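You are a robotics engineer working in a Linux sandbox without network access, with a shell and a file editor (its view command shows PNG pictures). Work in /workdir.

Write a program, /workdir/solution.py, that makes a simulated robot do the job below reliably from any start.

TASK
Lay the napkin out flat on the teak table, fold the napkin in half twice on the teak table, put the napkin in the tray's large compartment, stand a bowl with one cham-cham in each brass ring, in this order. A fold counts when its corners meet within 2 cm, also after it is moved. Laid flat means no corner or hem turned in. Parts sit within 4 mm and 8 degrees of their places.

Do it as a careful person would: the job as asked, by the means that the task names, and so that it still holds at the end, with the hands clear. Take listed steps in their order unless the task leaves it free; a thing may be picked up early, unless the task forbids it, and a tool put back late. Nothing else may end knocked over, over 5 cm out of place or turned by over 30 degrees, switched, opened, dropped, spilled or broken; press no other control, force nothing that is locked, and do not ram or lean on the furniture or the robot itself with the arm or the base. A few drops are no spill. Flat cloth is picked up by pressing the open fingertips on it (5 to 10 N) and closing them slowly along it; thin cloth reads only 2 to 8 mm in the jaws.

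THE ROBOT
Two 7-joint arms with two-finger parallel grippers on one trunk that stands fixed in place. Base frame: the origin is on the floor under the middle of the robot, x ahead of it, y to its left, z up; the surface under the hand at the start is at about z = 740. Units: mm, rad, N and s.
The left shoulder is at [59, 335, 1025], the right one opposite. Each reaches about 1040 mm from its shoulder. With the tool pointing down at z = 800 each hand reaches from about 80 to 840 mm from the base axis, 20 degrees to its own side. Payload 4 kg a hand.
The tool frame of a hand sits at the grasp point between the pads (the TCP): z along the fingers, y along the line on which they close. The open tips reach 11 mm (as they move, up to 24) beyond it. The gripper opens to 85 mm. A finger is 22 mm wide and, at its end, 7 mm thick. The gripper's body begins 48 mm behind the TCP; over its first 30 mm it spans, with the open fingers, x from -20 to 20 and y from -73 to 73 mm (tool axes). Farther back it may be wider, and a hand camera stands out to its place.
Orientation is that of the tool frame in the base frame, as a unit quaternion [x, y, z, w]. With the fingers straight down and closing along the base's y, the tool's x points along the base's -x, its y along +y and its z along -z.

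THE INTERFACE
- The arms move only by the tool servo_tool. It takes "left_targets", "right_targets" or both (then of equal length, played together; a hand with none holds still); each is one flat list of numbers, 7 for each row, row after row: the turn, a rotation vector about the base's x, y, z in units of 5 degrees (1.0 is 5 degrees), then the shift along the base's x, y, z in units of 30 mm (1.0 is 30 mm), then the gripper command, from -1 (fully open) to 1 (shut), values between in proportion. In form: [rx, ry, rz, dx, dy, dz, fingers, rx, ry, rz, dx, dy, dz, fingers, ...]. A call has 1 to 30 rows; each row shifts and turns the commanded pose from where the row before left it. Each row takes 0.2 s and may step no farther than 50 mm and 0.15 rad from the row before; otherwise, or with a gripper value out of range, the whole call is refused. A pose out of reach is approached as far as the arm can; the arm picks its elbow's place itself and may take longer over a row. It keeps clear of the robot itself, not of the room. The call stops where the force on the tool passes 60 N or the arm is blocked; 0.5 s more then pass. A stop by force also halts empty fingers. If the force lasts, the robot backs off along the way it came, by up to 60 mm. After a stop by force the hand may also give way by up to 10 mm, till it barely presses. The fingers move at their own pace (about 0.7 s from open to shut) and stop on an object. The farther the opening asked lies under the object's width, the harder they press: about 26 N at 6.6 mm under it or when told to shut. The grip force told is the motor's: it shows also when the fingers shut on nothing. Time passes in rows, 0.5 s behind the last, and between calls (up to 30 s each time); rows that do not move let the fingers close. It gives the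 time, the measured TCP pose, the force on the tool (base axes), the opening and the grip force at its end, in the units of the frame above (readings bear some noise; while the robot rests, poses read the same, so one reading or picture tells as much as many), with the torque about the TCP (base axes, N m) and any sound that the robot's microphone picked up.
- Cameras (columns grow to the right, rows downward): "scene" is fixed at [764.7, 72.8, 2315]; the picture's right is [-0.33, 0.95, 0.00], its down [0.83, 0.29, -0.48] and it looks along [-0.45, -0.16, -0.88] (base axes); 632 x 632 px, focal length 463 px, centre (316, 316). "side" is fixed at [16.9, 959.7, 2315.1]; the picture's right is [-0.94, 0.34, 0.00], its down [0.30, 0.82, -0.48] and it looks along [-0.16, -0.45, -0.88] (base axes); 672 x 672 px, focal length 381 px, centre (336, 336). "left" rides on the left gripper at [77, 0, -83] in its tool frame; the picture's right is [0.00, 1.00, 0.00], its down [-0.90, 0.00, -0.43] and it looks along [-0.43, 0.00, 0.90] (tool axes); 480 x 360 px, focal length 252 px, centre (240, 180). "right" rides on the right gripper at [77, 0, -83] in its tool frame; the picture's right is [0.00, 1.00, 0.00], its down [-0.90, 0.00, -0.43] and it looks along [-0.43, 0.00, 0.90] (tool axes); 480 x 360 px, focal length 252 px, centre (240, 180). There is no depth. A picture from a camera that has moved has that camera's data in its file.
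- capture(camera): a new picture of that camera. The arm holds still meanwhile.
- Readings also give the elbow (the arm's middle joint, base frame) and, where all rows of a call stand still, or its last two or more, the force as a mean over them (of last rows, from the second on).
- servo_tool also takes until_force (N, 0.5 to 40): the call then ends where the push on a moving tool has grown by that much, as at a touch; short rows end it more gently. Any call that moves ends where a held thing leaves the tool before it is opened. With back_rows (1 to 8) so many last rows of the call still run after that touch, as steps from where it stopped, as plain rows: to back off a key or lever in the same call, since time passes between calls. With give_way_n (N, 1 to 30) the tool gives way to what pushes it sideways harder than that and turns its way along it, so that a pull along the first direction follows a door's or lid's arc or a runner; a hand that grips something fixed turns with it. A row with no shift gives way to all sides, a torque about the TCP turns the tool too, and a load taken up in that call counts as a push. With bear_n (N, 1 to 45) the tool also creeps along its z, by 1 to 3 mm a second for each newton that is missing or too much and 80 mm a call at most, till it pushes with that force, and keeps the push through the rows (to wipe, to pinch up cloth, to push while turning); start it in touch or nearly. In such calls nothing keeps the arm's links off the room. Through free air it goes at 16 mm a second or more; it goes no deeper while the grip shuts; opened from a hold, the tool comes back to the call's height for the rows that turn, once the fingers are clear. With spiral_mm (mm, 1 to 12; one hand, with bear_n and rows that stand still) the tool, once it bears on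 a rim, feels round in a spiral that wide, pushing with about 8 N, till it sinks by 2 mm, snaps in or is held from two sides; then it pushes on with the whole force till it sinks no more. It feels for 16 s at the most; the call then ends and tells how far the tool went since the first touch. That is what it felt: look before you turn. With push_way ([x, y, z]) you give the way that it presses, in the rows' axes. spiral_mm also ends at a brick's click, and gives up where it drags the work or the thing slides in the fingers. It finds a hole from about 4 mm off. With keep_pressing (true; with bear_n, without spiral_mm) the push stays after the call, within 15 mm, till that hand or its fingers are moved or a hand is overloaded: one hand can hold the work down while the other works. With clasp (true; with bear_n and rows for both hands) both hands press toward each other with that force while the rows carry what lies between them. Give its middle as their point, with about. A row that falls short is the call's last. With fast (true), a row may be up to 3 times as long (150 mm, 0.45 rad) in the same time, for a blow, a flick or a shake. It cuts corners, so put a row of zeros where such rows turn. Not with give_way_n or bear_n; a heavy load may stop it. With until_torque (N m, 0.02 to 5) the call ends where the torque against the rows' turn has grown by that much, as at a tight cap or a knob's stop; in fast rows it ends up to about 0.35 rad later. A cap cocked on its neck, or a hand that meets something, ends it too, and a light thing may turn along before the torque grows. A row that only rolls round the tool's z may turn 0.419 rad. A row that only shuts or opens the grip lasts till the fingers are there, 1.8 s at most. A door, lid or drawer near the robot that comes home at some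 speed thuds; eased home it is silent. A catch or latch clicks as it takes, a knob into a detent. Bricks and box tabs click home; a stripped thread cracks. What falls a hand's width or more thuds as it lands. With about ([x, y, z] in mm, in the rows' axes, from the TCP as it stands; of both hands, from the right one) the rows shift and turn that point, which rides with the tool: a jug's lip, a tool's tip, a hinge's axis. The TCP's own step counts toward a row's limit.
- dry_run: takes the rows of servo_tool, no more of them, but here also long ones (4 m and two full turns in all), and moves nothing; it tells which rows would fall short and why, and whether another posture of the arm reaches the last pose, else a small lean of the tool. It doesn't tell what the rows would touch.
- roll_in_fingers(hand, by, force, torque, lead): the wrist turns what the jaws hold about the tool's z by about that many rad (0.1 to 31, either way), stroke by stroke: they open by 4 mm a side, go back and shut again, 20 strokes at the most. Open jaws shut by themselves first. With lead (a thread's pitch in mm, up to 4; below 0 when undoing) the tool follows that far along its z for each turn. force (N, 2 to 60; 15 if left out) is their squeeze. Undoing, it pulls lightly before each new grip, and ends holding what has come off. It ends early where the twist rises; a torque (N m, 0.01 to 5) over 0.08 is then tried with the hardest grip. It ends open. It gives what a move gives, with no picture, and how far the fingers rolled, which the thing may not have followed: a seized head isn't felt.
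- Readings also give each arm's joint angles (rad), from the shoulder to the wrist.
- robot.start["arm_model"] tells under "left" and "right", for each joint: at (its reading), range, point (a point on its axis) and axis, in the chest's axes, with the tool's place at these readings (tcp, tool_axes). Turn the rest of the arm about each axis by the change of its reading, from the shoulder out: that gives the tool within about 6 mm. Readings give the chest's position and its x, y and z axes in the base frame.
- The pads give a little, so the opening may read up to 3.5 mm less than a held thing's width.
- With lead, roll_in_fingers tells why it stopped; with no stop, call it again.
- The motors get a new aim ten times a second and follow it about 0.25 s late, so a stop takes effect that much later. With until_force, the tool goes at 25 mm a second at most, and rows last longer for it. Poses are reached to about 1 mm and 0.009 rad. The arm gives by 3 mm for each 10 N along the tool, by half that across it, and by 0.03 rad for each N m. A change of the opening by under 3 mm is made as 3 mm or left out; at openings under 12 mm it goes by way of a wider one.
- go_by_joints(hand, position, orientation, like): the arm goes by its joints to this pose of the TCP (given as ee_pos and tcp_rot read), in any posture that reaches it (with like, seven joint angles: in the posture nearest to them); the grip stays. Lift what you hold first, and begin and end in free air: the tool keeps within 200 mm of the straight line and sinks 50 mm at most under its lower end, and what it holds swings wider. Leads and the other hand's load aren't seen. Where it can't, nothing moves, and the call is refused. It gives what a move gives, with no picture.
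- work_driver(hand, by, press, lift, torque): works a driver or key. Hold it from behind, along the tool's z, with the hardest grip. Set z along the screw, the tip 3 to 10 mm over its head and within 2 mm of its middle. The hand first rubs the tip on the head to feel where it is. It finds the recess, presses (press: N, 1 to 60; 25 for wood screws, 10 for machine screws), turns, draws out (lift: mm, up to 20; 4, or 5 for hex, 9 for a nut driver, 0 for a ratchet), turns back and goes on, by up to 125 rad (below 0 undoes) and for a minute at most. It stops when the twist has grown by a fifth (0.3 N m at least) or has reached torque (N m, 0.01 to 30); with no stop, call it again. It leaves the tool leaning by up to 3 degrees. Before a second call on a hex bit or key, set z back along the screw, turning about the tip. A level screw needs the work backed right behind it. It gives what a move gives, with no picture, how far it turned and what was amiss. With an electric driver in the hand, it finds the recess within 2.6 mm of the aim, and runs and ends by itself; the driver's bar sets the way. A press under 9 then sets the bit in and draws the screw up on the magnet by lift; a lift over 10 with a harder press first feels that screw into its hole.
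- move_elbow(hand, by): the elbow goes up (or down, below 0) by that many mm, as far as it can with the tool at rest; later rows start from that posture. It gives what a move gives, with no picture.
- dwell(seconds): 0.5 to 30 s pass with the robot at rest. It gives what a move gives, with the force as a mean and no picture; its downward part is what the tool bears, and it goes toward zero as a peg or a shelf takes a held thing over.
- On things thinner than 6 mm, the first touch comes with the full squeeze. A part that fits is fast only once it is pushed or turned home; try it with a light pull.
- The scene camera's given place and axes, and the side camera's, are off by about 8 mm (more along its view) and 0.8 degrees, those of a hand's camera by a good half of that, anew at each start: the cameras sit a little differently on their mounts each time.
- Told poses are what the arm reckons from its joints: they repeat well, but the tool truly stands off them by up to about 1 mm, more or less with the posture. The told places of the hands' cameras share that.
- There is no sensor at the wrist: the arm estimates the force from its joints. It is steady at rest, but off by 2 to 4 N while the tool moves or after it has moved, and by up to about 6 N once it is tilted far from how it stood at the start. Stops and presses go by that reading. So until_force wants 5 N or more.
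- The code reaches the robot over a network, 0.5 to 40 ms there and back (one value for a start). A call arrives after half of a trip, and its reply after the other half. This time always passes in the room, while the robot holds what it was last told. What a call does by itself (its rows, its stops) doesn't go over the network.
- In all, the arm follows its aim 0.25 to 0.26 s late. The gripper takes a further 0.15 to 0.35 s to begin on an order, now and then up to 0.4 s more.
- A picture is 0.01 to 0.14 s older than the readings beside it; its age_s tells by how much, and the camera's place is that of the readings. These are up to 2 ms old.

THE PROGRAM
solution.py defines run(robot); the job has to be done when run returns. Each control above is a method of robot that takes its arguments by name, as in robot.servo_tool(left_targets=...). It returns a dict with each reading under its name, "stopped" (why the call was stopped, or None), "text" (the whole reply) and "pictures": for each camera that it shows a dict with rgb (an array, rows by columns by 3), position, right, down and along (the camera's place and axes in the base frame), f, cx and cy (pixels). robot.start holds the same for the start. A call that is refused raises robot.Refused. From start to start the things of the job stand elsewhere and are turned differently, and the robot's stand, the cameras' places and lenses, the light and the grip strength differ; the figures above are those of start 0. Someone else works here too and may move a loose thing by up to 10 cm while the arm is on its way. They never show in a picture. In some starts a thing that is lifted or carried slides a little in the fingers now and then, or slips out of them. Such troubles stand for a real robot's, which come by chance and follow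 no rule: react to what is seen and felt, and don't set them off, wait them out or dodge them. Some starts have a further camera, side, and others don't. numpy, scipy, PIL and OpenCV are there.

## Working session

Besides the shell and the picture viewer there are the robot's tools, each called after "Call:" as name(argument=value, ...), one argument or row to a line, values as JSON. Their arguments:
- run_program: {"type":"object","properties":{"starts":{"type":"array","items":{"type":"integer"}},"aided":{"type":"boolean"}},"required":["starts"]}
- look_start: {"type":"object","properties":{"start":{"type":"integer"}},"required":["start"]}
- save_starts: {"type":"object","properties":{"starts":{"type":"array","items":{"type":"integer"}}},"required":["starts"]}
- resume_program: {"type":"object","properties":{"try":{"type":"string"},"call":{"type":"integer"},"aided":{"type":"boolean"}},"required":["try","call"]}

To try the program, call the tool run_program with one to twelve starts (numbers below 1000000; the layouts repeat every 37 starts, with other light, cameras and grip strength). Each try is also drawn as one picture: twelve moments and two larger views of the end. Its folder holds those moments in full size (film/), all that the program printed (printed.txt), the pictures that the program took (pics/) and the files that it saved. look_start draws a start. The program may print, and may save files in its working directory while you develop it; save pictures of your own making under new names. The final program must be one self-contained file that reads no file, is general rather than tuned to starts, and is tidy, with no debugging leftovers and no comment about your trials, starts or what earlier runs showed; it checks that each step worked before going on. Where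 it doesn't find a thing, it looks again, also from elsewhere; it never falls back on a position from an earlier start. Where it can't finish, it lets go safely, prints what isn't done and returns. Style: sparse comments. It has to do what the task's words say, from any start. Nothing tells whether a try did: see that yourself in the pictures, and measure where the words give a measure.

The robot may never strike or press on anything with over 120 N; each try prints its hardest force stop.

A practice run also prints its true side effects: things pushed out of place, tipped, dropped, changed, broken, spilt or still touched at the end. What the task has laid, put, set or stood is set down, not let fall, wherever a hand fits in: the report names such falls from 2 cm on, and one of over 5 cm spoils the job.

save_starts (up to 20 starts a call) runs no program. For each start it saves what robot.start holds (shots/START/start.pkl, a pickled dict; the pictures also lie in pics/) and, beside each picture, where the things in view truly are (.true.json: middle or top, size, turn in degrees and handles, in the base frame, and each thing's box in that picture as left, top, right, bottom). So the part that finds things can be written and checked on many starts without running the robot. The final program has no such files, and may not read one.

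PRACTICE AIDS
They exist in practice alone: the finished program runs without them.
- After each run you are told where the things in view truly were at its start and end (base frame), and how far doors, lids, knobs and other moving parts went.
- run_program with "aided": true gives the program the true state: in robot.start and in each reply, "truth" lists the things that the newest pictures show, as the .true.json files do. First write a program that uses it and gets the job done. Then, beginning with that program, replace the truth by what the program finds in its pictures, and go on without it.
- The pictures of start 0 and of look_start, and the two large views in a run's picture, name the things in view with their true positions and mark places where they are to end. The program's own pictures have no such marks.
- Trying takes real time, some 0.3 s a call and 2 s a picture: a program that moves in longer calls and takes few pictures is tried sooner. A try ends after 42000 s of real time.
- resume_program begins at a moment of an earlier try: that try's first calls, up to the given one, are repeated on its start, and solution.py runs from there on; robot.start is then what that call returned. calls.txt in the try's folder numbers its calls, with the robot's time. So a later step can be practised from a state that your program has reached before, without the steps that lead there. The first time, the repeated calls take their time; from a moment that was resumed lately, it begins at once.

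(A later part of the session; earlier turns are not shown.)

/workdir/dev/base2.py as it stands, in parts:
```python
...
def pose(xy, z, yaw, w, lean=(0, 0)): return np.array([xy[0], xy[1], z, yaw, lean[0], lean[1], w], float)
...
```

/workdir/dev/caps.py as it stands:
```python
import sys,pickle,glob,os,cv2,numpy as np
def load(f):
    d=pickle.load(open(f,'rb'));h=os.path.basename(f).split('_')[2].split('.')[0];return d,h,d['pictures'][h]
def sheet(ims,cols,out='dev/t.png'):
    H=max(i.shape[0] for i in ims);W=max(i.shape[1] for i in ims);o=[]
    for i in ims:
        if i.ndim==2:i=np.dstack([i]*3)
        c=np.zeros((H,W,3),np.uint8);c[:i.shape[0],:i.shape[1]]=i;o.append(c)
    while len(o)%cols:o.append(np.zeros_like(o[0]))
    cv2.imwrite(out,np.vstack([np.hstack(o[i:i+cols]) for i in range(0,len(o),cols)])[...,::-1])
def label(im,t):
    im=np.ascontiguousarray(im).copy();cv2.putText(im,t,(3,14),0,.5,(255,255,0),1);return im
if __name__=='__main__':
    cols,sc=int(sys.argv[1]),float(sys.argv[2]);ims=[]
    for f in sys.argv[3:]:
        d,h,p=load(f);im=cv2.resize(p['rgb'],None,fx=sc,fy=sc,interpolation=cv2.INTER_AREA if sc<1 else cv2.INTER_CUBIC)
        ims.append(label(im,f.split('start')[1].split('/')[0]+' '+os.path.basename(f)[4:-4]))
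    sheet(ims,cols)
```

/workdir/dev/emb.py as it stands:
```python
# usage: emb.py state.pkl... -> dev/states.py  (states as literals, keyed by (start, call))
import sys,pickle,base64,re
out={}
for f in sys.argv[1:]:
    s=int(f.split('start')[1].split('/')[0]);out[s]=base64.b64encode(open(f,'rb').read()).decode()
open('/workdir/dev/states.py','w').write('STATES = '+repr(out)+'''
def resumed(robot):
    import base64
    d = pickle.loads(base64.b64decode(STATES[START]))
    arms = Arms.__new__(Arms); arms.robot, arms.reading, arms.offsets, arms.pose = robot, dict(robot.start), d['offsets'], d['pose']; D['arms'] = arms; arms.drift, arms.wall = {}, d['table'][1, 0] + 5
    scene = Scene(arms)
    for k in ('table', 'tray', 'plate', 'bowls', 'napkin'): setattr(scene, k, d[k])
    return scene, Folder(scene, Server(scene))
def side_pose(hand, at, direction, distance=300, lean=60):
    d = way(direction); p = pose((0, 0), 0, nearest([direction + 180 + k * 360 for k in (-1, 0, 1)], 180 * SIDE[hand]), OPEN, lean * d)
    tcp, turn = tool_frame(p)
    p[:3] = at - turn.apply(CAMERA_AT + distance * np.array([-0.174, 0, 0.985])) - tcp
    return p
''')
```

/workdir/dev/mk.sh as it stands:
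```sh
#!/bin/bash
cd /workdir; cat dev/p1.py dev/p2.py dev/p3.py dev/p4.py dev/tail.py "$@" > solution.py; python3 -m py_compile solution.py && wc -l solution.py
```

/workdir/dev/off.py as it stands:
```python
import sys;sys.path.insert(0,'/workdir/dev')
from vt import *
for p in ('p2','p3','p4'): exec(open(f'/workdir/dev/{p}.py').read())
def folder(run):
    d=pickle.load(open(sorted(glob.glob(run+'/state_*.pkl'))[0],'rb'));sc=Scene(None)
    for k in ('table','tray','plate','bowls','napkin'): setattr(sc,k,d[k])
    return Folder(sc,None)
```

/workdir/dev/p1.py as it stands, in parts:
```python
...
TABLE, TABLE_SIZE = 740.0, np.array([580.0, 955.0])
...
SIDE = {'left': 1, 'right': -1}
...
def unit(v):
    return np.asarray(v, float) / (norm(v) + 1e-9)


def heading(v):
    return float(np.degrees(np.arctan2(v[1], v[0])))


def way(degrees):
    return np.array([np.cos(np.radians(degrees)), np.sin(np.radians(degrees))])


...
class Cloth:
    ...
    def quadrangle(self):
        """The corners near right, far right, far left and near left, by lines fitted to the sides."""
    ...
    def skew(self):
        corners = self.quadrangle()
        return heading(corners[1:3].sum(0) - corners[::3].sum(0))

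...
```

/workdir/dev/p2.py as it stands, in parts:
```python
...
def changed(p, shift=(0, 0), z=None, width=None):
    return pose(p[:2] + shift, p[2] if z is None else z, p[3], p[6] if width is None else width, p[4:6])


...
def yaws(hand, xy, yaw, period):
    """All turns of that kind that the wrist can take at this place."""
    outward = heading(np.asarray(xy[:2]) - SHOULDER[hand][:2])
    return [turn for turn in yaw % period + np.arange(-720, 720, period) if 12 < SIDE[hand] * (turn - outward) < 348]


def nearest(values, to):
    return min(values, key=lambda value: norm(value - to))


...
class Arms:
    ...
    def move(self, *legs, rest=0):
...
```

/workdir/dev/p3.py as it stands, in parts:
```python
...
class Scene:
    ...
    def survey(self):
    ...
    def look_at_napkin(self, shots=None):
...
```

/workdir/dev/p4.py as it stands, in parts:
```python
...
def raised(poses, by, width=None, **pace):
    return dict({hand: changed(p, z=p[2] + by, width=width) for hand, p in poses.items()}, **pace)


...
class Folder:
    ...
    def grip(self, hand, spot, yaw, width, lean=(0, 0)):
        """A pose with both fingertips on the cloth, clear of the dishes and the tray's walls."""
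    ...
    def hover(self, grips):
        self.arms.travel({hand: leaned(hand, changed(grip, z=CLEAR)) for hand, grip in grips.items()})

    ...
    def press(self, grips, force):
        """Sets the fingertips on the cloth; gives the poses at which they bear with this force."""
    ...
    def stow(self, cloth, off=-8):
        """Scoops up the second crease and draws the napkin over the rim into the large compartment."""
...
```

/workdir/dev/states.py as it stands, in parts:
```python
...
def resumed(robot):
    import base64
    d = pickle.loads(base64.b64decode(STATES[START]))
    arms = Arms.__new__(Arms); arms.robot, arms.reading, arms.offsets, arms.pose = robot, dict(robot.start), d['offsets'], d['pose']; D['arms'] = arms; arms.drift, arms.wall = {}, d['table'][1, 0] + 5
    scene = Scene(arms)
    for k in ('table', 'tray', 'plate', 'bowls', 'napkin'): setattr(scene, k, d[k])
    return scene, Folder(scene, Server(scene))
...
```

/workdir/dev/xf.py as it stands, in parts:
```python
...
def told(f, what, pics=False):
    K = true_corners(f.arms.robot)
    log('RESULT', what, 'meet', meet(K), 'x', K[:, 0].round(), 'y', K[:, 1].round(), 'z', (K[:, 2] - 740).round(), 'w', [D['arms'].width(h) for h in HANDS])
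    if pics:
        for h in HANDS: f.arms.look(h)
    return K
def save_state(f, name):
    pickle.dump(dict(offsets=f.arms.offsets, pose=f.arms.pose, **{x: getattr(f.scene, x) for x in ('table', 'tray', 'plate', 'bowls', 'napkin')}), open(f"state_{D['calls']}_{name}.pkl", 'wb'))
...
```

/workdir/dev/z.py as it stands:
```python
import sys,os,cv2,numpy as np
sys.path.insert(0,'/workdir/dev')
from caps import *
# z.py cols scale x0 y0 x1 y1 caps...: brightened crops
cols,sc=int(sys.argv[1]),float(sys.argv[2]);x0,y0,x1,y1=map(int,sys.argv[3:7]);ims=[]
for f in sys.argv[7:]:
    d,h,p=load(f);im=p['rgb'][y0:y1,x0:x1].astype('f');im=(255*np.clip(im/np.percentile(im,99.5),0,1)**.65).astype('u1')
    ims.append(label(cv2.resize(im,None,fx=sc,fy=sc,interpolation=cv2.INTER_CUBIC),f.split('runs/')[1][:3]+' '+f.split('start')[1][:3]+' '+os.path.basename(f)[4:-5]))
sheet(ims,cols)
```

```bash
cd /workdir; grep -n "def fl" -A32 sim/w.py | cut -c1-300; python3 dev/caps.py 4 0.9 runs/081_start697/cap_00*.pkl; cat runs/081_start697/log.txt | cut -c1-220 | head -50
```

```text
168:def fl(path='real',shear=6,ins=(26,15),over=0,lead=0,pitch=0,sweep=((6,10,30),(30,14,30),(52,24,30),(60,60,30)),step=18,real=0,W=42,s0=4,hold=2):
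169-    strip(arms,f,shear=shear);v=arms.v;v[...,1]+=120;arms.set(v);arms.v0=v=arms.v.copy();a=way(-90);o=way(0)
170-    xs={'left':v[8,16,0]+ins[0],'right':v[0,16,0]-ins[1]}
171-    g={h:pose((xs[h],v[0,16,1]-(s0+W/2 if real else 20)),CLOTH+1.5,0 if h=='left' else -180,W,(8 if h=='left' else -8,0)) for h in HANDS}
172-    if real: arms.put(raised(g,40));Folder.pinch(f,g,{h:a for h in HANDS})
173-    else: f.pinch(g,{h:a for h in HANDS})
174-    held=dict(arms.pose);travel=held['right'][1]-v[0,0,1]-40+over
175-    def at(done,z,beyond=0,w=0,step=step):
176-        leg={h:changed(p,(done*travel+beyond+(h=='left')*lead*np.sin(np.pi*min(done,1)))*a,g[h][2]+z,w) for h,p in held.items()}
177-        for h in HANDS: leg[h][4:6]-=done*pitch*a
178-        return dict(leg,step=step)
179-    arms.move(*(at(*p) for p in PATHS.get(path,path)[:-2]),*(at(*p,step=10) for p in PATHS.get(path,path)[-2:]));res('down');arms.snap('down')
180-    b,z,w=sweep[0];arms.move(dict(at(1,z,b,w),rows=2),*[{}]*hold,*(at(1,z,b,w,10) for b,z,w in sweep[1:]));res('off')
> look_at_napkin
 #1 servo 94.2 l [478.   88.3 984.8] F[-3.1  1.1 -0.5] w85.3/0.0 r [ 477.4 -224.6  985.3] F[-1.1  1.  -0.2] w85.3/0.0  
 #2 cap_000_left_look_at_napkin.pkl
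 #3 cap_001_right_look_at_napkin.pkl
= cloth [477.4 -67.3] area 0.523 True flat False rect [165.  319.9] quad [[407, -224], [565, -224], [549, 95], [388, 84]] [([404, -229], 0.95, 0.6), ([562, -224], 0.98, 0.84), ([539, 95], 0.83, 0.71), ([388, 87], 0.92, 0
= TRUE [[562, -226, 741], [547, 86, 743], [541, 96, 742], [554, -218, 741]] 0.5 756.0 meet [312, 12, 314, 11, 323, 304]
RESULT strip meet [312, 12, 314, 11, 323, 304] x [562. 547. 541. 554.] y [-226.   86.   96. -218.] z [1. 3. 2. 1.] w [85.3, 85.3]
GRIPS {'left': array([415.1,  64.8, 742.9,   3.2,   8. ,   0.4,  38. ]), 'right': array([ 527.2,   74.2,  742.9, -176.8,   -8. ,   -0.4,   38. ])} quad [[407.0, -224.0], [565.0, -224.0], [549.0, 95.0], [388.0, 84.0]]
#5 servo 97.9 l [412.1  64.2 863.2] F[-1.4  1.8 -1.4] w38.0/0.0 r [530.5  75.1 862.5] F[-0.8  0.2 -0.9] w38.0/0.1  
#6 servo 99.2 l [412.   65.  790.7] F[-1.2  1.5  0.2] w38.0/0.1 r [530.6  74.1 791.2] F[ 0.4  0.6 -1.9] w38.0/0.0  
#7 servo 100.8 l [412.3  64.5 764.8] F[-1.4  1.   3.7] w38.5/0.3 r [530.6  74.8 765. ] F[ 0.7 -0.2  5. ] w38.5/0.8  
#8 servo 103.8 l [413.8  46.8 766.6] F[-2.3  3.9  9.1] w3.6/26.1 r [532.2  56.9 766.2] F[-4.   3.8  2.7] w2.3/25.7  
#9 servo 104.8 l [413.8  46.8 766.6] F[-2.2  4.3  9.2] w3.6/25.8 r [532.2  56.9 766.2] F[-4.   3.8  2.7] w2.3/25.5  
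#10 servo 106.0 l [413.9  46.8 766.6] F[-2.8  3.6  7.5] w3.6/26.3 r [531.7  56.4 766.3] F[-2.2  2.5  1.6] w2.3/26.2  
#11 servo 107.0 l [413.9  46.9 766.7] F[-2.5  3.3  5.4] w3.6/25.4 r [531.6  54.8 766.7] F[-3.1  2.1  0.6] w2.3/25.4  
#12 servo 108.0 l [413.5  46.1 770.8] F[-1.2  1.8 -0.4] w3.6/25.7 r [531.4  55.1 771.6] F[ 0.7  2.7 -1.6] w2.3/25.6  
#13 servo 108.8 l [413.4  45.6 788.6] F[-1.5  0.7 -1. ] w3.6/25.8 r [531.3  55.4 789.5] F[-1.   0.9 -3. ] w2.3/25.9  
RESULT pinched meet [283, 30, 273, 10, 280, 277] x [564. 538. 542. 556.] y [-221.   56.   57. -215.] z [ 1. 55. 25.  1.] w [3.6, 2.3]
#15 cap_002_left_.pkl
#16 cap_003_right_.pkl
#17 servo 114.2 l [ 426.4 -189.8  775. ] F[-1.3  1.2  0.1] w3.6/25.9 r [ 545.4 -185.1  776. ] F[-1.1  1.   2.5] w2.3/25.7  
RESULT down meet [55, 28, 34, 10, 41, 50] x [563. 552. 557. 556.] y [-222. -184. -183. -215.] z [ 2. 40. 12.  1.] w [3.6, 2.3]
#19 cap_004_left_.pkl
#20 cap_005_right_.pkl
#21 servo 117.5 l [ 430.1 -259.7  826.9] F[-0.6  0.1 -0.5] w30.4/0.1 r [ 549.2 -254.   826.4] F[ 0.4 -0.1 -2. ] w30.4/0.0  
> look_at_napkin
 #22 servo 118.4 l [ 430.6 -260.2  864. ] F[-0.6  1.7 -1.2] w30.4/0.1 r [ 548.8 -254.2  863.6] F[ 1.9  0.6 -1.7] w30.4/0.1  
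 #23 servo 121.5 l [482.4  11.5 985.3] F[-1.1  0.4 -0.1] w85.3/0.1 r [ 482.6 -301.9  984.6] F[ 1.  -0.3  1.4] w85.3/0.0  
 #24 cap_006_left_look_at_napkin.pkl
 #25 cap_007_right_look_at_napkin.pkl
= cloth [ 483.1 -144.8] area 0.262 True flat False rect [157.3 166.9] quad [[405, -221], [565, -221], [562, -65], [398, -72]] [([405, -221], 0.9, 0.55), ([563, -223], 0.96, 0.81), ([561, -68], 0.83, 0.31), ([399, -71], 0
= TRUE [[563, -223, 742], [561, -224, 742], [559, -208, 757], [556, -215, 741]] 0.27 760.0 meet [2, 22, 18, 11, 22, 10]
RESULT quarter meet [2, 22, 18, 11, 22, 10] x [563. 561. 559. 556.] y [-223. -224. -208. -215.] z [ 2.  2. 17.  1.] w [85.3, 85.3]
real 113
```

View /workdir/dev/t.png

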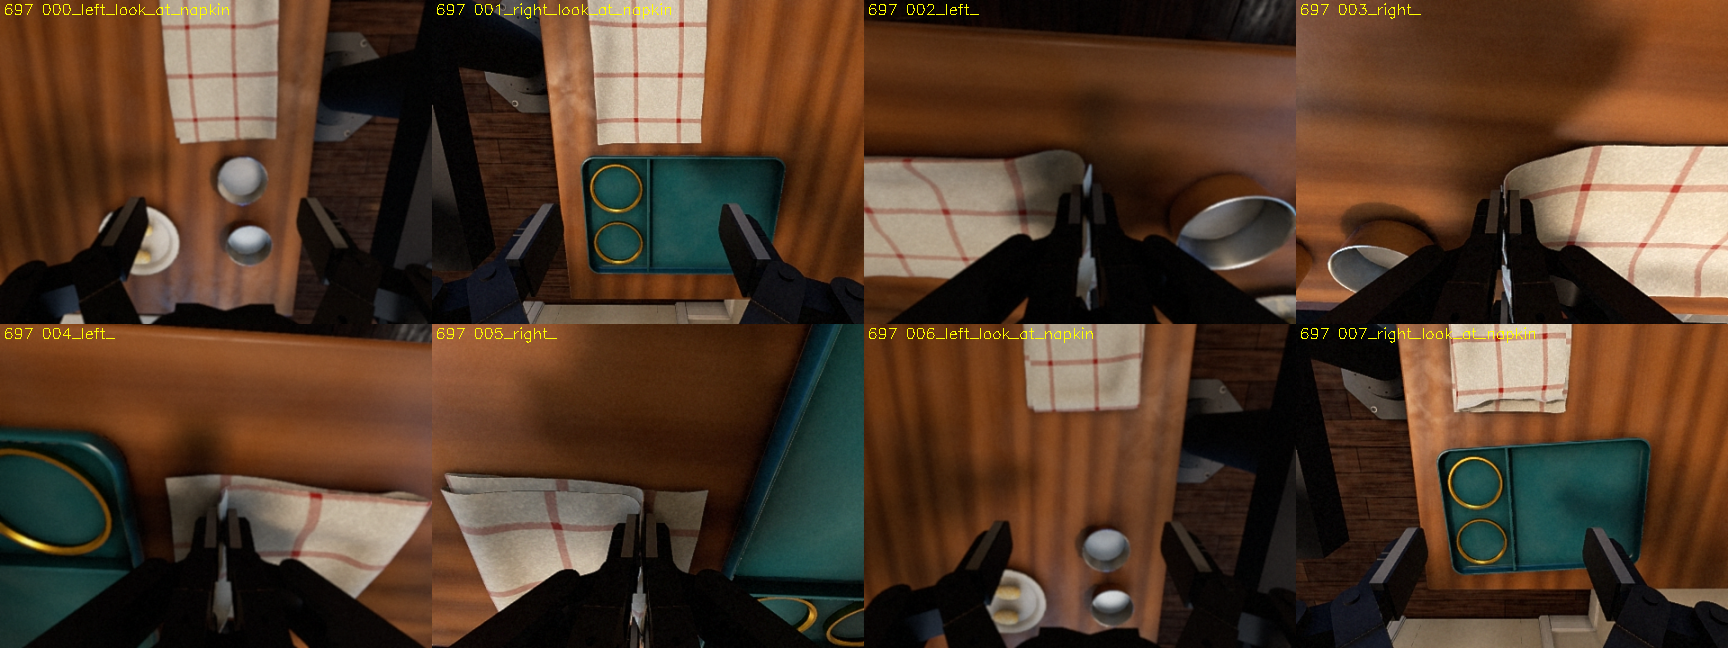

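```bash
cd /workdir; grep -v "cap_" runs/077_*/log.txt | cut -c1-200 | head -40; grep -v "cap_" runs/078_*/log.txt | cut -c1-200 | head -40; ls runs/078_*/ runs/078_*/film; python3 dev/caps.py 4 0.9 runs/078_*/cap_00*.pkl
```

```text
> look_at_napkin
 #1 servo 62.5 l [533.   78.2 985.2] F[-1.6  1.7 -1. ] w84.8/0.1 r [ 534.  -234.1  984.8] F[-0.6  1.1 -0.6] w85.3/0.1  
= cloth [532.4 -77.5] area 1.016 True flat True rect [313.5 326.1] quad [[374, -223], [684, -242], [695, 66], [377, 87]] [([374, -223], 0.88, 0.88), ([684, -245], 0.88, 0.78), ([691, 63], 0.84, 0.74),
= TRUE [[684, -244, 741], [694, 64, 741], [382, 88, 741], [373, -224, 741]] 0.98 748.0 meet [308, 313, 312, 312, 449, 431]
#4 servo 64.5 l [535.4  61.2 861.2] F[-1.6  1.6  0.1] w46.0/0.1 r [ 530.  -217.3  861.9] F[-1.   0.4  0.6] w45.5/0.1  
> centred left [535.3  61.4 741.4  86.5   0.    0.   46. ]
= [533.5  61.5 741.4  86.5   0.    0.   46. ]
> centred right [ 529.8 -217.5  741.4  -93.5    0.     0.    46. ]
= [ 523.8 -217.1  741.4  -93.5    0.     0.    46. ]
> pinch {'left': array([533.5,  61.5, 741.4,  86.5,   0. ,   0. ,  46. ]), 'right': array([ 523.8, -217.1,  741.4,  -93.5,    0. ,    0. ,   46. ])}
 #7 servo 65.8 l [534.1  62.1 789.1] F[-1.1  0.5 -1.8] w46.0/0.1 r [ 522.6 -217.2  789.5] F[ 1.   1.  -1.4] w45.5/0.1  
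 #8 servo 67.3 l [533.7  61.  762.9] F[-1.8  1.8  3.2] w46.3/0.7 r [ 524.9 -216.9  762.2] F[-2.   1.5  5.2] w46.0/0.5  
 #9 servo 72.9 l [534.8  60.6 765.4] F[-0.9  1.1  3.9] w2.3/25.8 r [ 525.2 -216.9  765. ] F[-0.6  1.8  2.7] w2.1/26.4  
 #10 servo 73.8 l [533.5  61.  770.3] F[-0.6  1.4 -1.2] w2.3/25.7 r [ 524.8 -216.9  770.4] F[ 0.9  0.9 -0.6] w2.1/26.1  
 #11 servo 74.7 l [533.4  60.7 787.7] F[-1.5  0.5 -0.5] w2.1/25.4 r [ 524.6 -217.2  787.4] F[-1.6  0.2 -0.9] w2.1/26.2  
#12 servo 81.2 l [386.9  81.8 931.3] F[ 1.2  0.8 -0.6] w2.3/26.0 r [665.2  77.6 931.1] F[-0.5 -0.3  0.9] w2.1/25.7  
#13 servo 85.3 l [ 386.2 -139.   780.4] F[ 0.9  1.5 -0.8] w2.3/25.7 r [ 665.7 -142.4  780.7] F[-1.1  0.7 -0.2] w2.1/25.7  
#14 servo 87.6 l [ 385.7 -181.5  830.6] F[-0.6  0.5 -1.5] w24.4/0.1 r [ 665.6 -185.1  830.7] F[0.4 0.1 0. ] w23.9/0.1  
> look_at_napkin
 #15 servo 88.5 l [ 386.5 -182.2  864.6] F[-1.   2.1 -0.3] w24.4/0.1 r [ 666.2 -185.4  864.3] F[-0.4 -0.5 -1.4] w23.9/0.0  
 #16 servo 91.6 l [525.9  86.1 985.3] F[-0.9  1.3 -0.3] w85.3/0.1 r [ 526.6 -226.8  984.7] F[-1.4  0.9 -1.1] w85.3/0.0  
= cloth [509.2 -91.3] area 0.526 True flat False rect [165.9 334.1] quad [[361, -183], [674, -156], [666, -4], [339, -21]] [([366, -188], 0.78, 0.09), ([397, -183], 0.36, 0.18), ([674, -162], 0.99, 0.
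= TRUE [[668, -5, 741], [359, -22, 741], [341, -54, 744], [651, -10, 741]] 0.52 763.0 meet [309, 37, 313, 18, 331, 292]
RESULT strip meet [309, 37, 313, 18, 331, 292] x [668. 359. 341. 651.] y [ -5. -22. -54. -10.] z [1. 1. 4. 1.] w [85.3, 85.3]
Traceback (most recent call last):
  File "solution.py", line 1554, in run
    try: globals().get('trial', _run)(Proxy(robot))
         ~~~~~~~~~~~~~~~~~~~~~~~~~~~~^^^^^^^^^^^^^^
  File "solution.py", line 1634, in trial
    flip(f, cloth); cloth = scene.look_at_napkin(); told(f, 'quarter'); save_state(f, 'stow')
    ~~~~^^^^^^^^^^
  File "solution.py", line 1611, in flip
    grips, along = end_grips(self, cloth, W, s0, insets, tilt)
                   ~~~~~~~~~^^^^^^^^^^^^^^^^^^^^^^^^^^^^^^^^^^
  File "solution.py", line 1607, in end_grips
    grips[hand] = self.grip(hand, spot, heading(along) + 270 * SIDE[hand], W, tilt * inward)
                  ~~~~~~~~~^^^^^^^^^^^^^^^^^^^^^^^^^^^^^^^^^^^^^^^^^^^^^^^^^^^^^^^^^^^^^^^^^
  File "solution.py", line 1107, in grip
    raise Trouble('the fingers have no room')
<run_path>.Trouble: the fingers have no room
> look_at_napkin
 #1 servo 62.5 l [533.   77.7 985.1] F[-1.5  1.7 -0.8] w84.8/0.0 r [ 534.  -234.2  984.9] F[-0.7  0.9 -1.5] w85.3/0.1  
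= cloth [532.6 -77.7] area 1.015 True flat True rect [313.5 325.2] quad [[373, -222], [684, -242], [695, 66], [377, 86]] [([374, -223], 0.92, 0.86), ([684, -245], 0.96, 0.79), ([691, 64], 0.86, 0.77),
= TRUE [[684, -244, 741], [694, 64, 741], [382, 88, 741], [373, -224, 741]] 0.98 748.0 meet [308, 313, 312, 312, 449, 431]
#4 servo 64.5 l [535.4  61.8 861.8] F[-1.8  1.7  0. ] w46.0/0.1 r [ 529.6 -216.9  861.8] F[-0.6 -0.6  0.4] w45.5/0.1  
> centred left [535.2  61.1 741.4  86.4   0.    0.   46. ]
= [533.5  61.2 741.4  86.4   0.    0.   46. ]
> centred right [ 529.9 -217.2  741.4  -93.6    0.     0.    46. ]
= [ 523.4 -216.8  741.4  -93.6    0.     0.    46. ]
> pinch {'left': array([533.5,  61.2, 741.4,  86.4,   0. ,   0. ,  46. ]), 'right': array([ 523.4, -216.8,  741.4,  -93.6,    0. ,    0. ,   46. ])}
 #7 servo 65.8 l [534.1  61.6 788.8] F[-1.1  0.2 -1.7] w46.0/0.1 r [ 524.  -217.2  789.1] F[-0.1  1.  -1.2] w45.5/0.1  
 #8 servo 67.3 l [533.6  60.6 763. ] F[-2.2  1.8  3.2] w46.3/0.1 r [ 523.9 -216.5  762.4] F[-1.8  1.1  3.9] w46.0/0.3  
 #9 servo 81.8 l [534.4  59.5 765.7] F[-2.1  1.3  5.5] w6.8/4.3 r [ 524.5 -216.4  764.8] F[0.  1.  5.2] w2.1/25.7  
 #10 servo 82.9 l [534.4  59.5 765.7] F[-2.1  1.2  5.4] w6.8/4.3 r [ 524.5 -216.4  764.8] F[0.  1.  5.3] w2.1/26.3  
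 #11 servo 84.0 l [534.3  59.7 765.7] F[-1.1  0.5  4.8] w6.8/3.7 r [ 524.3 -216.4  764.9] F[1.  0.4 3.2] w2.1/25.6  
 #12 servo 85.6 l [534.1  59.6 765.8] F[-1.   1.6  3.2] w2.1/24.3 r [ 523.4 -216.6  764.9] F[-0.9  2.   1.8] w2.1/25.7  
 #13 servo 86.5 l [533.4  60.8 770.2] F[-1.9  0.3  0. ] w2.1/24.5 r [ 523.8 -216.7  770.5] F[ 0.2  0.8 -1.3] w2.1/26.1  
 #14 servo 87.4 l [533.4  60.7 787.1] F[-1.7  0.6 -1.1] w2.1/23.9 r [ 523.1 -216.5  786.8] F[ 0.9  1.8 -2.6] w2.1/25.1  
#15 servo 93.9 l [402.9  75.4 929.6] F[-0.4  1.1 -0.6] w2.1/24.4 r [675.5  80.9 931.1] F[-0.4 -1.7 -0.4] w2.1/25.7  
#16 servo 98.5 l [ 402.3 -145.2  778.2] F[-0.9  1.5 -0.4] w2.1/24.9 r [ 679.7 -136.9  779.1] F[-1.6  2.1 -0.5] w2.1/25.8  
#17 servo 100.9 l [ 402.7 -187.7  825.8] F[-0.6  0.  -1.2] w23.9/0.1 r [ 679.3 -179.9  825.8] F[ 1.5  2.4 -0.8] w23.9/0.0  
> look_at_napkin
 #18 servo 101.7 l [ 402.5 -188.3  865.2] F[-1.3  1.5 -0.4] w23.9/0.0 r [ 679.6 -179.5  864.6] F[ 1.2  0.5 -1.1] w23.9/0.1  
 #19 servo 104.8 l [526.6  84.9 985.4] F[-1.6  1.2 -1.6] w85.3/0.1 r [ 526.1 -226.4  985.7] F[-1.   0.5 -3. ] w85.3/0.1  
= cloth [531.7 -79.5] area 0.513 True flat False rect [161.1 332.2] quad [[383, -163], [695, -148], [689, 4], [361, -9]] [([378, -168], 0.95, 0.09), ([696, -153], 0.97, 0.57), ([690, 2], 0.98, 0.75), 
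= TRUE [[691, 2, 741], [379, -14, 742], [363, -33, 743], [676, -1, 741]] 0.51 756.0 meet [312, 25, 315, 15, 330, 297]
RESULT strip meet [312, 25, 315, 15, 330, 297] x [691. 379. 363. 676.] y [  2. -14. -33.  -1.] z [1. 2. 3. 1.] w [85.3, 85.3]
GRIPS {'right': array([ 405.4, -129.5,  745.2, -267.5,   -0.9,   20. ,   42. ]), 'left': array([386. , -32.6, 745.2, 272.5,   0.9, -20. ,  42. ])} quad [[383.0, -163.0], [695.0, -148.0], [689.0, 4.0],
#23 servo 111.3 l [386.2 -24.6 860.8] F[-1.8  1.   0. ] w41.1/0.1 r [ 405.9 -138.4  860.6] F[1.2 0.2 0. ] w41.1/0.1  
> pinch {'right': array([ 405.4, -129.5,  745.2, -267.5,   -0.9,   20. ,   42. ]), 'left': array([386. , -32.6, 745.2, 272.5,   0.9, -20. ,  42. ])} {'left': array([1., 0.]), 'right': array([1., 0.])}
 #24 servo 112.6 l [385.5 -24.6 791.7] F[-1.3  1.3 -1. ] w41.1/0.1 r [ 405.7 -136.9  791.7] F[-1.7 -0.1 -0.4] w41.1/0.1  
 #25 servo 114.1 l [386.8 -25.5 765.8] F[-1.3  2.1  4.4] w41.1/0.6 r [ 405.9 -137.2  764.6] F[0.3 0.8 2.1] w41.1/0.2  
 #26 servo 116.4 l [406.2 -24.4 767.4] F[-3.1  1.1  5. ] w0.0/11.7 r [ 426.4 -137.4  766.2] F[-3.3  1.   7.3] w3.9/7.8  
 #27 servo 117.5 l [406.2 -24.4 767.4] F[-3.   1.2  5. ] w0.0/11.6 r [ 426.4 -137.4  766.2] F[-3.3  0.9  7.3] w3.9/7.6  
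 #28 servo 118.6 l [407.4 -24.7 767.3] F[-2.2  0.2  3.3] w0.0/11.9 r [ 426.4 -137.2  766.2] F[-2.5  0.5  5.3] w3.6/6.6  
 #29 servo 119.7 l [407.2 -24.2 767.3] F[-1.4  0.1  1.1] w0.0/12.0 r [ 426.6 -137.   766.4] F[-1.2  1.4  3.5] w3.6/6.9  
 #30 servo 120.6 l [407.1 -23.6 772.8] F[-1.4  0.9 -0.7] w0.0/11.1 r [ 426.9 -136.9  772.2] F[-0.3  1.7 -0.8] w2.9/5.3  
 TROUBLE the fingers do not hold the cloth
Traceback (most recent call last):
  File "solution.py", line 1554, in run
runs/078_start697/:
calls.txt
cap_000_left_look_at_napkin.pkl
cap_001_right_look_at_napkin.pkl
cap_002_left_centred.pkl
cap_003_right_centred.pkl
cap_004_left_look_at_napkin.pkl
cap_005_right_look_at_napkin.pkl
cloth_01.pkl
cloth_02.pkl
film
film.png
log.txt
pics
printed.txt
solution.py
state_22_flip.pkl

runs/078_start697/film:
00_62s.png
01_67s.png
02_82s.png
03_82s.png
04_87s.png
05_94s.png
06_101s.png
07_105s.png
08_111s.png
09_111s.png
10_118s.png
11_121s.png
```

View /workdir/dev/t.png

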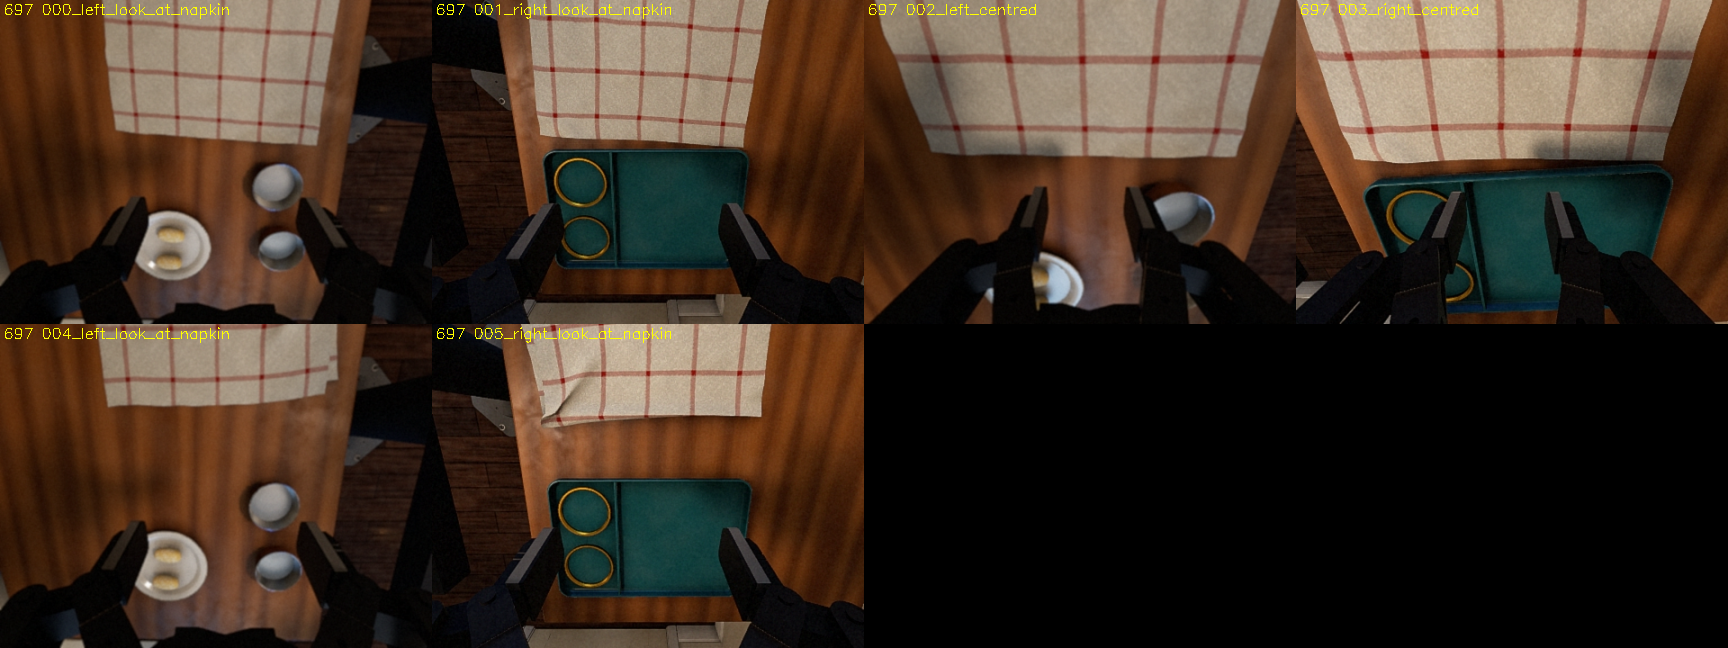

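```bash
cd /workdir; python3 dev/z.py 2 4.5 150 0 340 120 runs/081_start697/cap_007* runs/080_start697/cap_007* runs/079_start697/cap_007*  runs/081_start697/cap_001*; head -5 runs/081_start697/calls.txt; tail -3 runs/081_start697/calls.txt; cat dev/t17.py | cut -c1-250 | head -50; cat dev/t15.py | cut -c1-250
```

```text
1 3.5 s servo_tool
2 3.5 s capture
3 3.5 s capture
4 6.2 s servo_tool
5 6.2 s capture
75 121.5 s capture
76 121.5 s capture
77 121.9 s capture
src=open('/workdir/dev/t15.py').read().split('for tx,ty')[0];exec(src)
import json
class FakeArms(Arms):
    def __init__(s): s.pose={h:aside(h) for h in HANDS};s.reading={h+'_joint angles':[0]*7 for h in HANDS};s.reset();s.drift={}
    def reset(s): s.gap=999;s.lean=0;s.step=0;s.rows=0;s.bad=0;s.low=0
    def width(s,h): return 2.0
    def force(s,h): return np.array([0,0,7.5*(s.pose[h][2]<746)])
    def play(s,path):
        s.rows+=len(path)+1.5
        for a,b in zip(path,path[1:]):
            s.pose.update(b);s.reading.update({h+'_ee_pos':tool_frame(p)[0] for h,p in b.items()});s.gap=min(s.gap,gap(s.pose))
            for h in b:
                s.step=max(s.step,norm(tool_frame(a[h])[0]-tool_frame(b[h])[0]),50/.15*(tool_frame(a[h])[1]*tool_frame(b[h])[1].inv()).magnitude())
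                if b[h][6]<60: s.lean=max(s.lean,norm(b[h][4:6]));s.low=max(s.low,norm(b[h][4:6])*(b[h][2]<755))
                tcp,turn=tool_frame(b[h]);s.bad=max(s.bad,norm(tcp-WRIST*turn.apply([0,0,1])-SHOULDER[h]))
class Rect:
    def __init__(s,c,hx,hy): s.centre=np.array(c,float);s.q=s.centre+np.array([(-hx,-hy),(hx,-hy),(hx,hy),(-hx,hy)])
    def quadrangle(s): return s.q
    square=Cloth.square
    def stripe(s,p,a): return p
    def tips(s): return {'left':Corner(0,s.q[3],way(-90),way(0)),'right':Corner(1,s.q[0],way(0),way(90))}
class Diamond(Rect):
    def __init__(s,c): s.centre=np.array(c,float);s.q=s.centre+np.array([(0,-112),(112,0),(0,112),(-112,0)])
_fold=Folder.fold
def fold(s,grips,moves,c,**k):
    if len(grips)==1:
        h,=grips;print('    ',h,grips[h][4:6].round(),moves[0][3][h].round(),round(norm(moves[0][3][h][:2]-moves[0][-1][h][:2])),[l[h][4:6].round().astype(int).tolist() for l in moves[0] if h in l][::2])
    _fold(s,grips,moves,c,**k)
Folder.fold=fold
tables=set()
for k in range(37):
    d=json.load(open(glob.glob(f'/workdir/shots/{k}/pics/*scene*.true.json')[0]));d=d if isinstance(d,list) else d['things']
    tables|={tuple((t.get('centre') or t.get('top'))[:2]) for t in d if t['name']=='teak table'}
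for c in sorted(tables):
    c=np.array(c);arms=FakeArms();sc=Scene(arms);sc.table=c+np.outer((-.5,.5),TABLE_SIZE);sc.tray=c+(-100,-308)+np.outer((-.5,.5),TRAY_SIZE);sc.plate=c+(60,-203+343+70);sc.bowls=[c+(-200,-203+370+38)]
    arms.wall=sc.table[1,0]+5;f=Folder(sc,None);f.centred=lambda h,g:g;out=[];flat=Rect(f.middle,155,155)
    f.stretch=lambda half,xy,h:by_corners(114)
    def draw(h):
        f.pinch_corners({h:f.corner_grips(flat.tips())[h]});f.draw_out(h)
    for name,job in dict(s0=lambda:f.spread(f.corner_grips(flat.tips()),0),sR=lambda:f.spread(f.corner_grips(flat.tips()),-90),sL=lambda:f.spread(f.corner_grips(flat.tips()),90),
        scL=lambda:arms.move(by_corners(114).at(f.middle,330)) or arms.reset() or arms.move(*f.scraping(by_corners(114),'left')),scR=lambda:arms.move(by_corners(114).at(f.middle,330)) or arms.reset() or arms.move(*f.scraping(by_corners(114),'right'))
        if len(sys.argv)>1 and name not in sys.argv: continue
        sc.look_pair=None;arms.travel({h:view(h,np.array([f.middle[0],f.lane+95*sd,TABLE]),340,90*sd) for h,sd in SIDE.items()});arms.reset()
        try: job();out.append(f'{name} g{arms.gap:.0f} l{arms.lean:.0f}/{arms.low:.0f}'+(f' STEP{arms.step:.0f}' if arms.step>49.5 else '')+(f' FAR{arms.bad:.0f}' if arms.bad>726 else ''))
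        except Exception as e: out.append(f'{name} X {str(e)[-22:]}')
    print(c.astype(int),'|'.join(out))
exec(open('/workdir/dev/off.py').read())
def chain(hand,p):
    tcp,turn=tool_frame(p);f=turn.apply([0,0,1]);w=tcp-WRIST*f;w0=w-SHOULDER[hand];sp=norm(w0);q=[0,np.arccos(w0[2]/sp)-np.arccos((UPPER_ARM**2+sp**2-FOREARM**2)/(2*UPPER_ARM*sp))]
    d=unit((w-SHOULDER[hand])[:2]);e=SHOULDER[hand]+UPPER_ARM*np.append(np.sin(q[1])*d,np.cos(q[1]))
    pts=[np.linspace(SHOULDER[hand],e,12),np.linspace(e,w,10),np.linspace(w,tcp-70*f,9),[tcp+turn.apply(CAMERA_AT)]]
    return np.vstack(pts)
def gap(leg):
    a,b=chain('left',leg['left']),chain('right',leg['right']);return np.linalg.norm(a[:,None]-b,axis=-1).min()
for tx,ty in ((633,-42),(683,8),(483,8),(483,58),(683,-92),(733,-142),(533,-242),(483,-92),(683,208),(683,308)):
    sc=Scene(None);c=np.array([tx,ty]);sc.table=c+np.outer((-.5,.5),TABLE_SIZE);sc.tray=c+(-100,-308)+np.outer((-.5,.5),TRAY_SIZE);sc.plate=c+(0,240);sc.bowls=[]
    f=Folder(sc,None);out=[]
    for turn in (0,-90,90):
        for half in (124,135):
            try:
                h=Hold({'left':180,'right':-180},half,turn);legs=[l for l in f.spreading(h) if l]
                top=np.array([f.front+155,f.lane])+(100 if turn else 195)*way(turn);t=Hold(h.yaw,85,turn).at(top,330)
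                if half==124: out.append(f"| {turn}: gap {min(map(gap,legs)):.0f} top {gap(t):.0f} lean {max(norm(l[k][4:6]) for l in legs for k in HANDS):.0f} end {legs[-2]['left'][3:6].round()} {legs[-2]['right'][3:6].round()}")
            except Trouble as e: out.append(f'| {turn} {half} X')
    print(tx,ty,*out[1:])
```

View /workdir/dev/t.png

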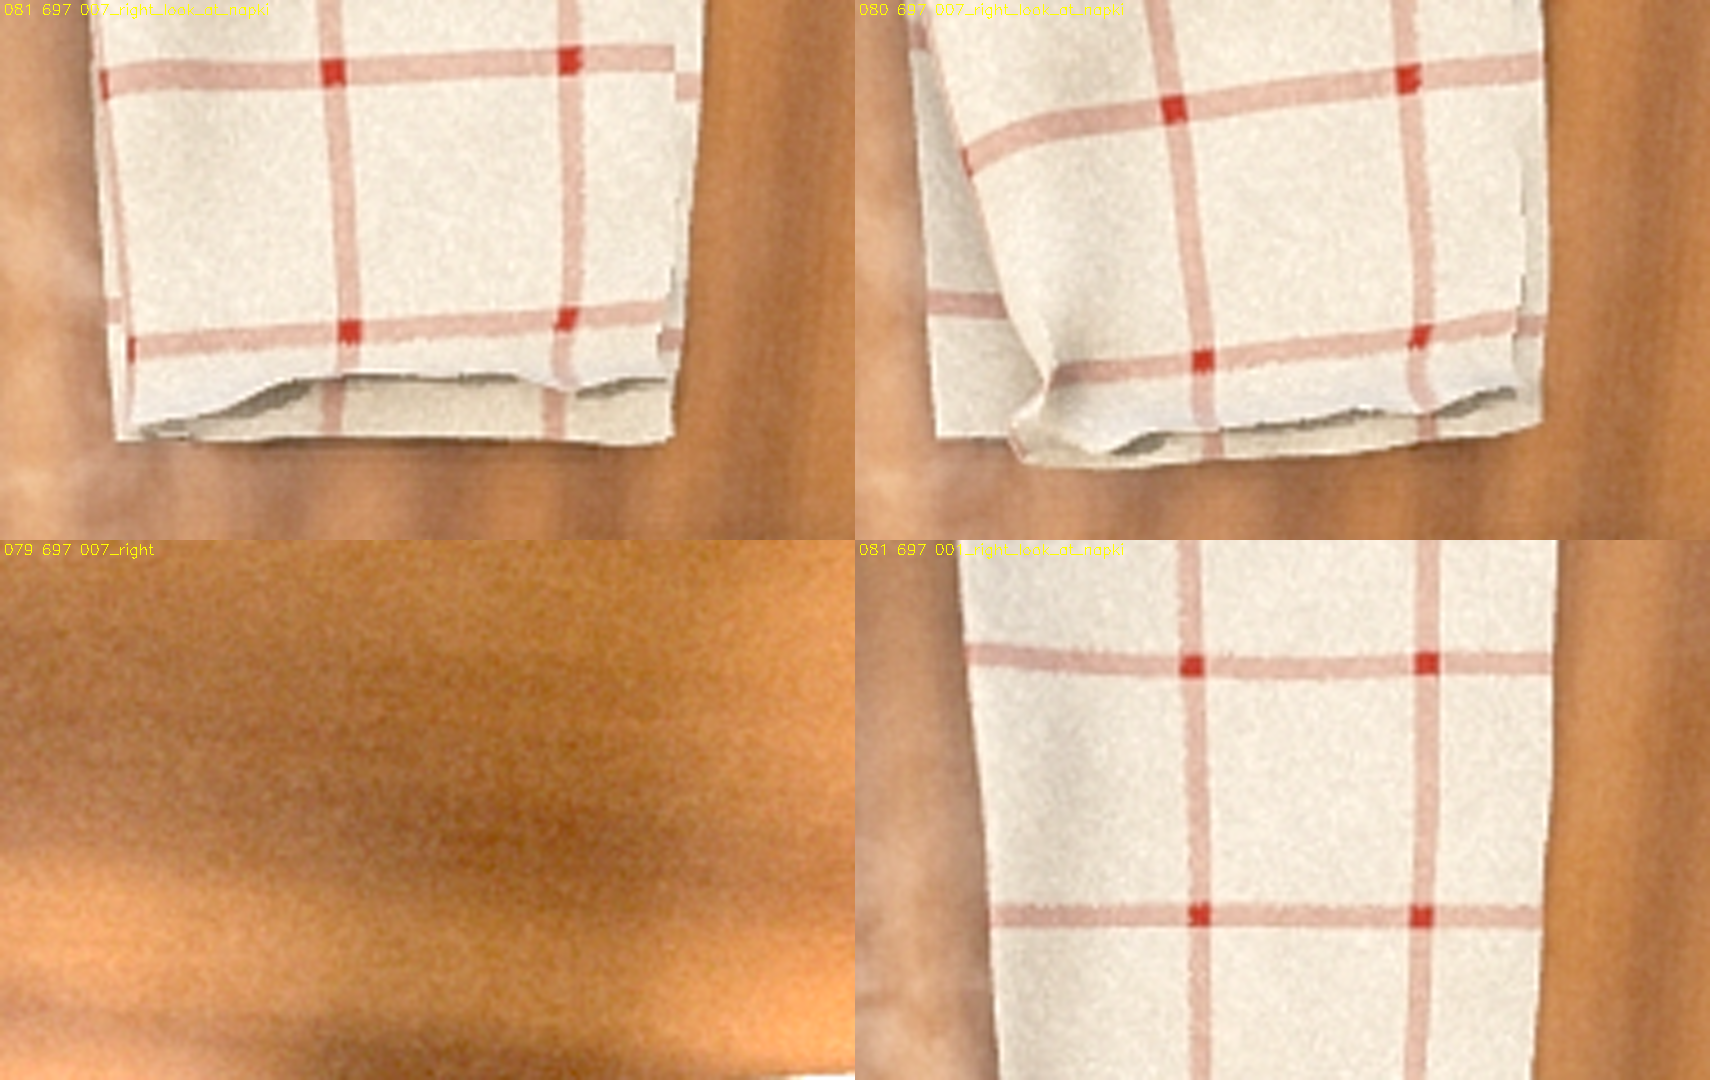

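```bash
cd /workdir; cp dev/states.py dev/states_076.py; python3 dev/emb.py runs/081_start697/state_26_stow.pkl; cat > dev/x31.py <<'E'
def stroke(f, hand, a, b, height, lean=12):
    d = unit(b - a)
    yaw = nearest(yaws(hand, a, heading(d) + 90, 180), 180 * SIDE[hand])
    p = pose(a, TABLE + height + 7 * np.sin(np.radians(lean)), yaw, 0, -lean * d); q = changed(p, b - a)
    f.hover({hand: p}); f.arms.move(raised({hand: p}, 25), rest=1)
    f.arms.move({hand: p, 'step': 8}, {}, {hand: q, 'step': 6}, raised({hand: q}, 30, step=15))
def trial(robot):
    scene, f = resumed(robot)
    K = told(f, 'start')
    for x, h in ((545, 7), (545, 4.5), (480, 4.5), (545, 3)):
        stroke(f, 'right', np.array([x, -175.]), np.array([x, -232.]), h); K = told(f, f'wipe {x} {h}')
        if K[:, 2].max() < 748: break
    scene.survey(); cloth = scene.look_at_napkin(scene.shots[-2:])
    # twist by +90 so that the first creases face the tray
    q = cloth.quadrangle(); spot, end = q.mean(0), f.rim + (0, 125); turn = 90 - cloth.skew(); hand = 'right'
    yaw = nearest(yaws(hand, spot, cloth.skew() + 45, 90), 160 * SIDE[hand] - turn / 2)
    start = f.grip(hand, spot, yaw, 70); f.hover({hand: start}); pressed = f.press({hand: start}, 5)[hand]
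    path = [f.grip(hand, spot + done * (end - spot), yaw + done * turn, 70) for done in np.linspace(0, 1, 9)]
    f.arms.move(*({hand: changed(p, z=p[2] + pressed[2] - start[2]), 'step': 10} for p in path), rest=1)
    f.arms.move(raised({hand: path[-1]}, 30, step=15)); scene.napkin = end
    cloth = scene.look_at_napkin(); told(f, 'twisted'); save_state(f, 'stow')
    f.crease = way(180); f.stow(cloth, off=0); cloth = scene.look_at_napkin(); told(f, 'stowed')
E
dev/mk.sh dev/states.py dev/xf.py dev/x31.py
```

```text
1661 solution.py
```

Call:
resume_program(
  try="081_start697",
  call=77,
  aided=true,
)

```text
start 697: the program ran to its end; ended at 205 s after 50 calls; force stops 0; side effects: none; picture: runs/083_start697/film.png
truly, at the start (base frame, mm): napkin middle [498.0, -52.0, 763.0], its own corners [[601.0, -88.0, 741.0], [538.0, -1.0, 741.0], [491.0, 64.0, 752.0], [403.0, -151.0, 741.0]], 30% lying open; teak table top [633.0, -42.0, 740.0], turned 90.0 degrees; tray's large compartment top [584.0, -350.0, 744.0], turned 90.0 degrees; steel katori bowl middle [430.0, 264.0, 754.0], turned 78.0 degrees; coconut cham-cham middle [623.0, 295.0, 755.0], turned 173.0 degrees; steel katori bowl middle [445.0, 149.0, 754.0], turned 6.0 degrees; coconut cham-cham middle [615.0, 241.0, 755.0], turned 173.0 degrees; sweets plate middle [619.0, 268.0, 748.0], turned 83.0 degrees; teal tray middle [533.0, -350.0, 749.0], turned -90.0 degrees; large brass crown middle [555.0, 555.0, 747.0], turned -90.0 degrees; chrome bezel middle [665.0, 522.0, 743.0], turned -90.0 degrees
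truly, at the end (base frame, mm): napkin middle [569.0, -341.0, 752.0], its own corners [[530.0, -212.0, 741.0], [642.0, -284.0, 751.0], [644.0, -307.0, 749.0], [530.0, -223.0, 741.0]], 30% lying open; teak table top [633.0, -42.0, 740.0], turned 90.0 degrees; tray's large compartment top [587.0, -369.0, 744.0], turned 93.0 degrees; steel katori bowl middle [430.0, 264.0, 754.0], turned 78.0 degrees; coconut cham-cham middle [623.0, 295.0, 755.0], turned 173.0 degrees; steel katori bowl middle [445.0, 149.0, 754.0], turned 6.0 degrees; coconut cham-cham middle [615.0, 241.0, 755.0], turned 173.0 degrees; teal tray middle [536.0, -372.0, 749.0], turned -87.0 degrees
```

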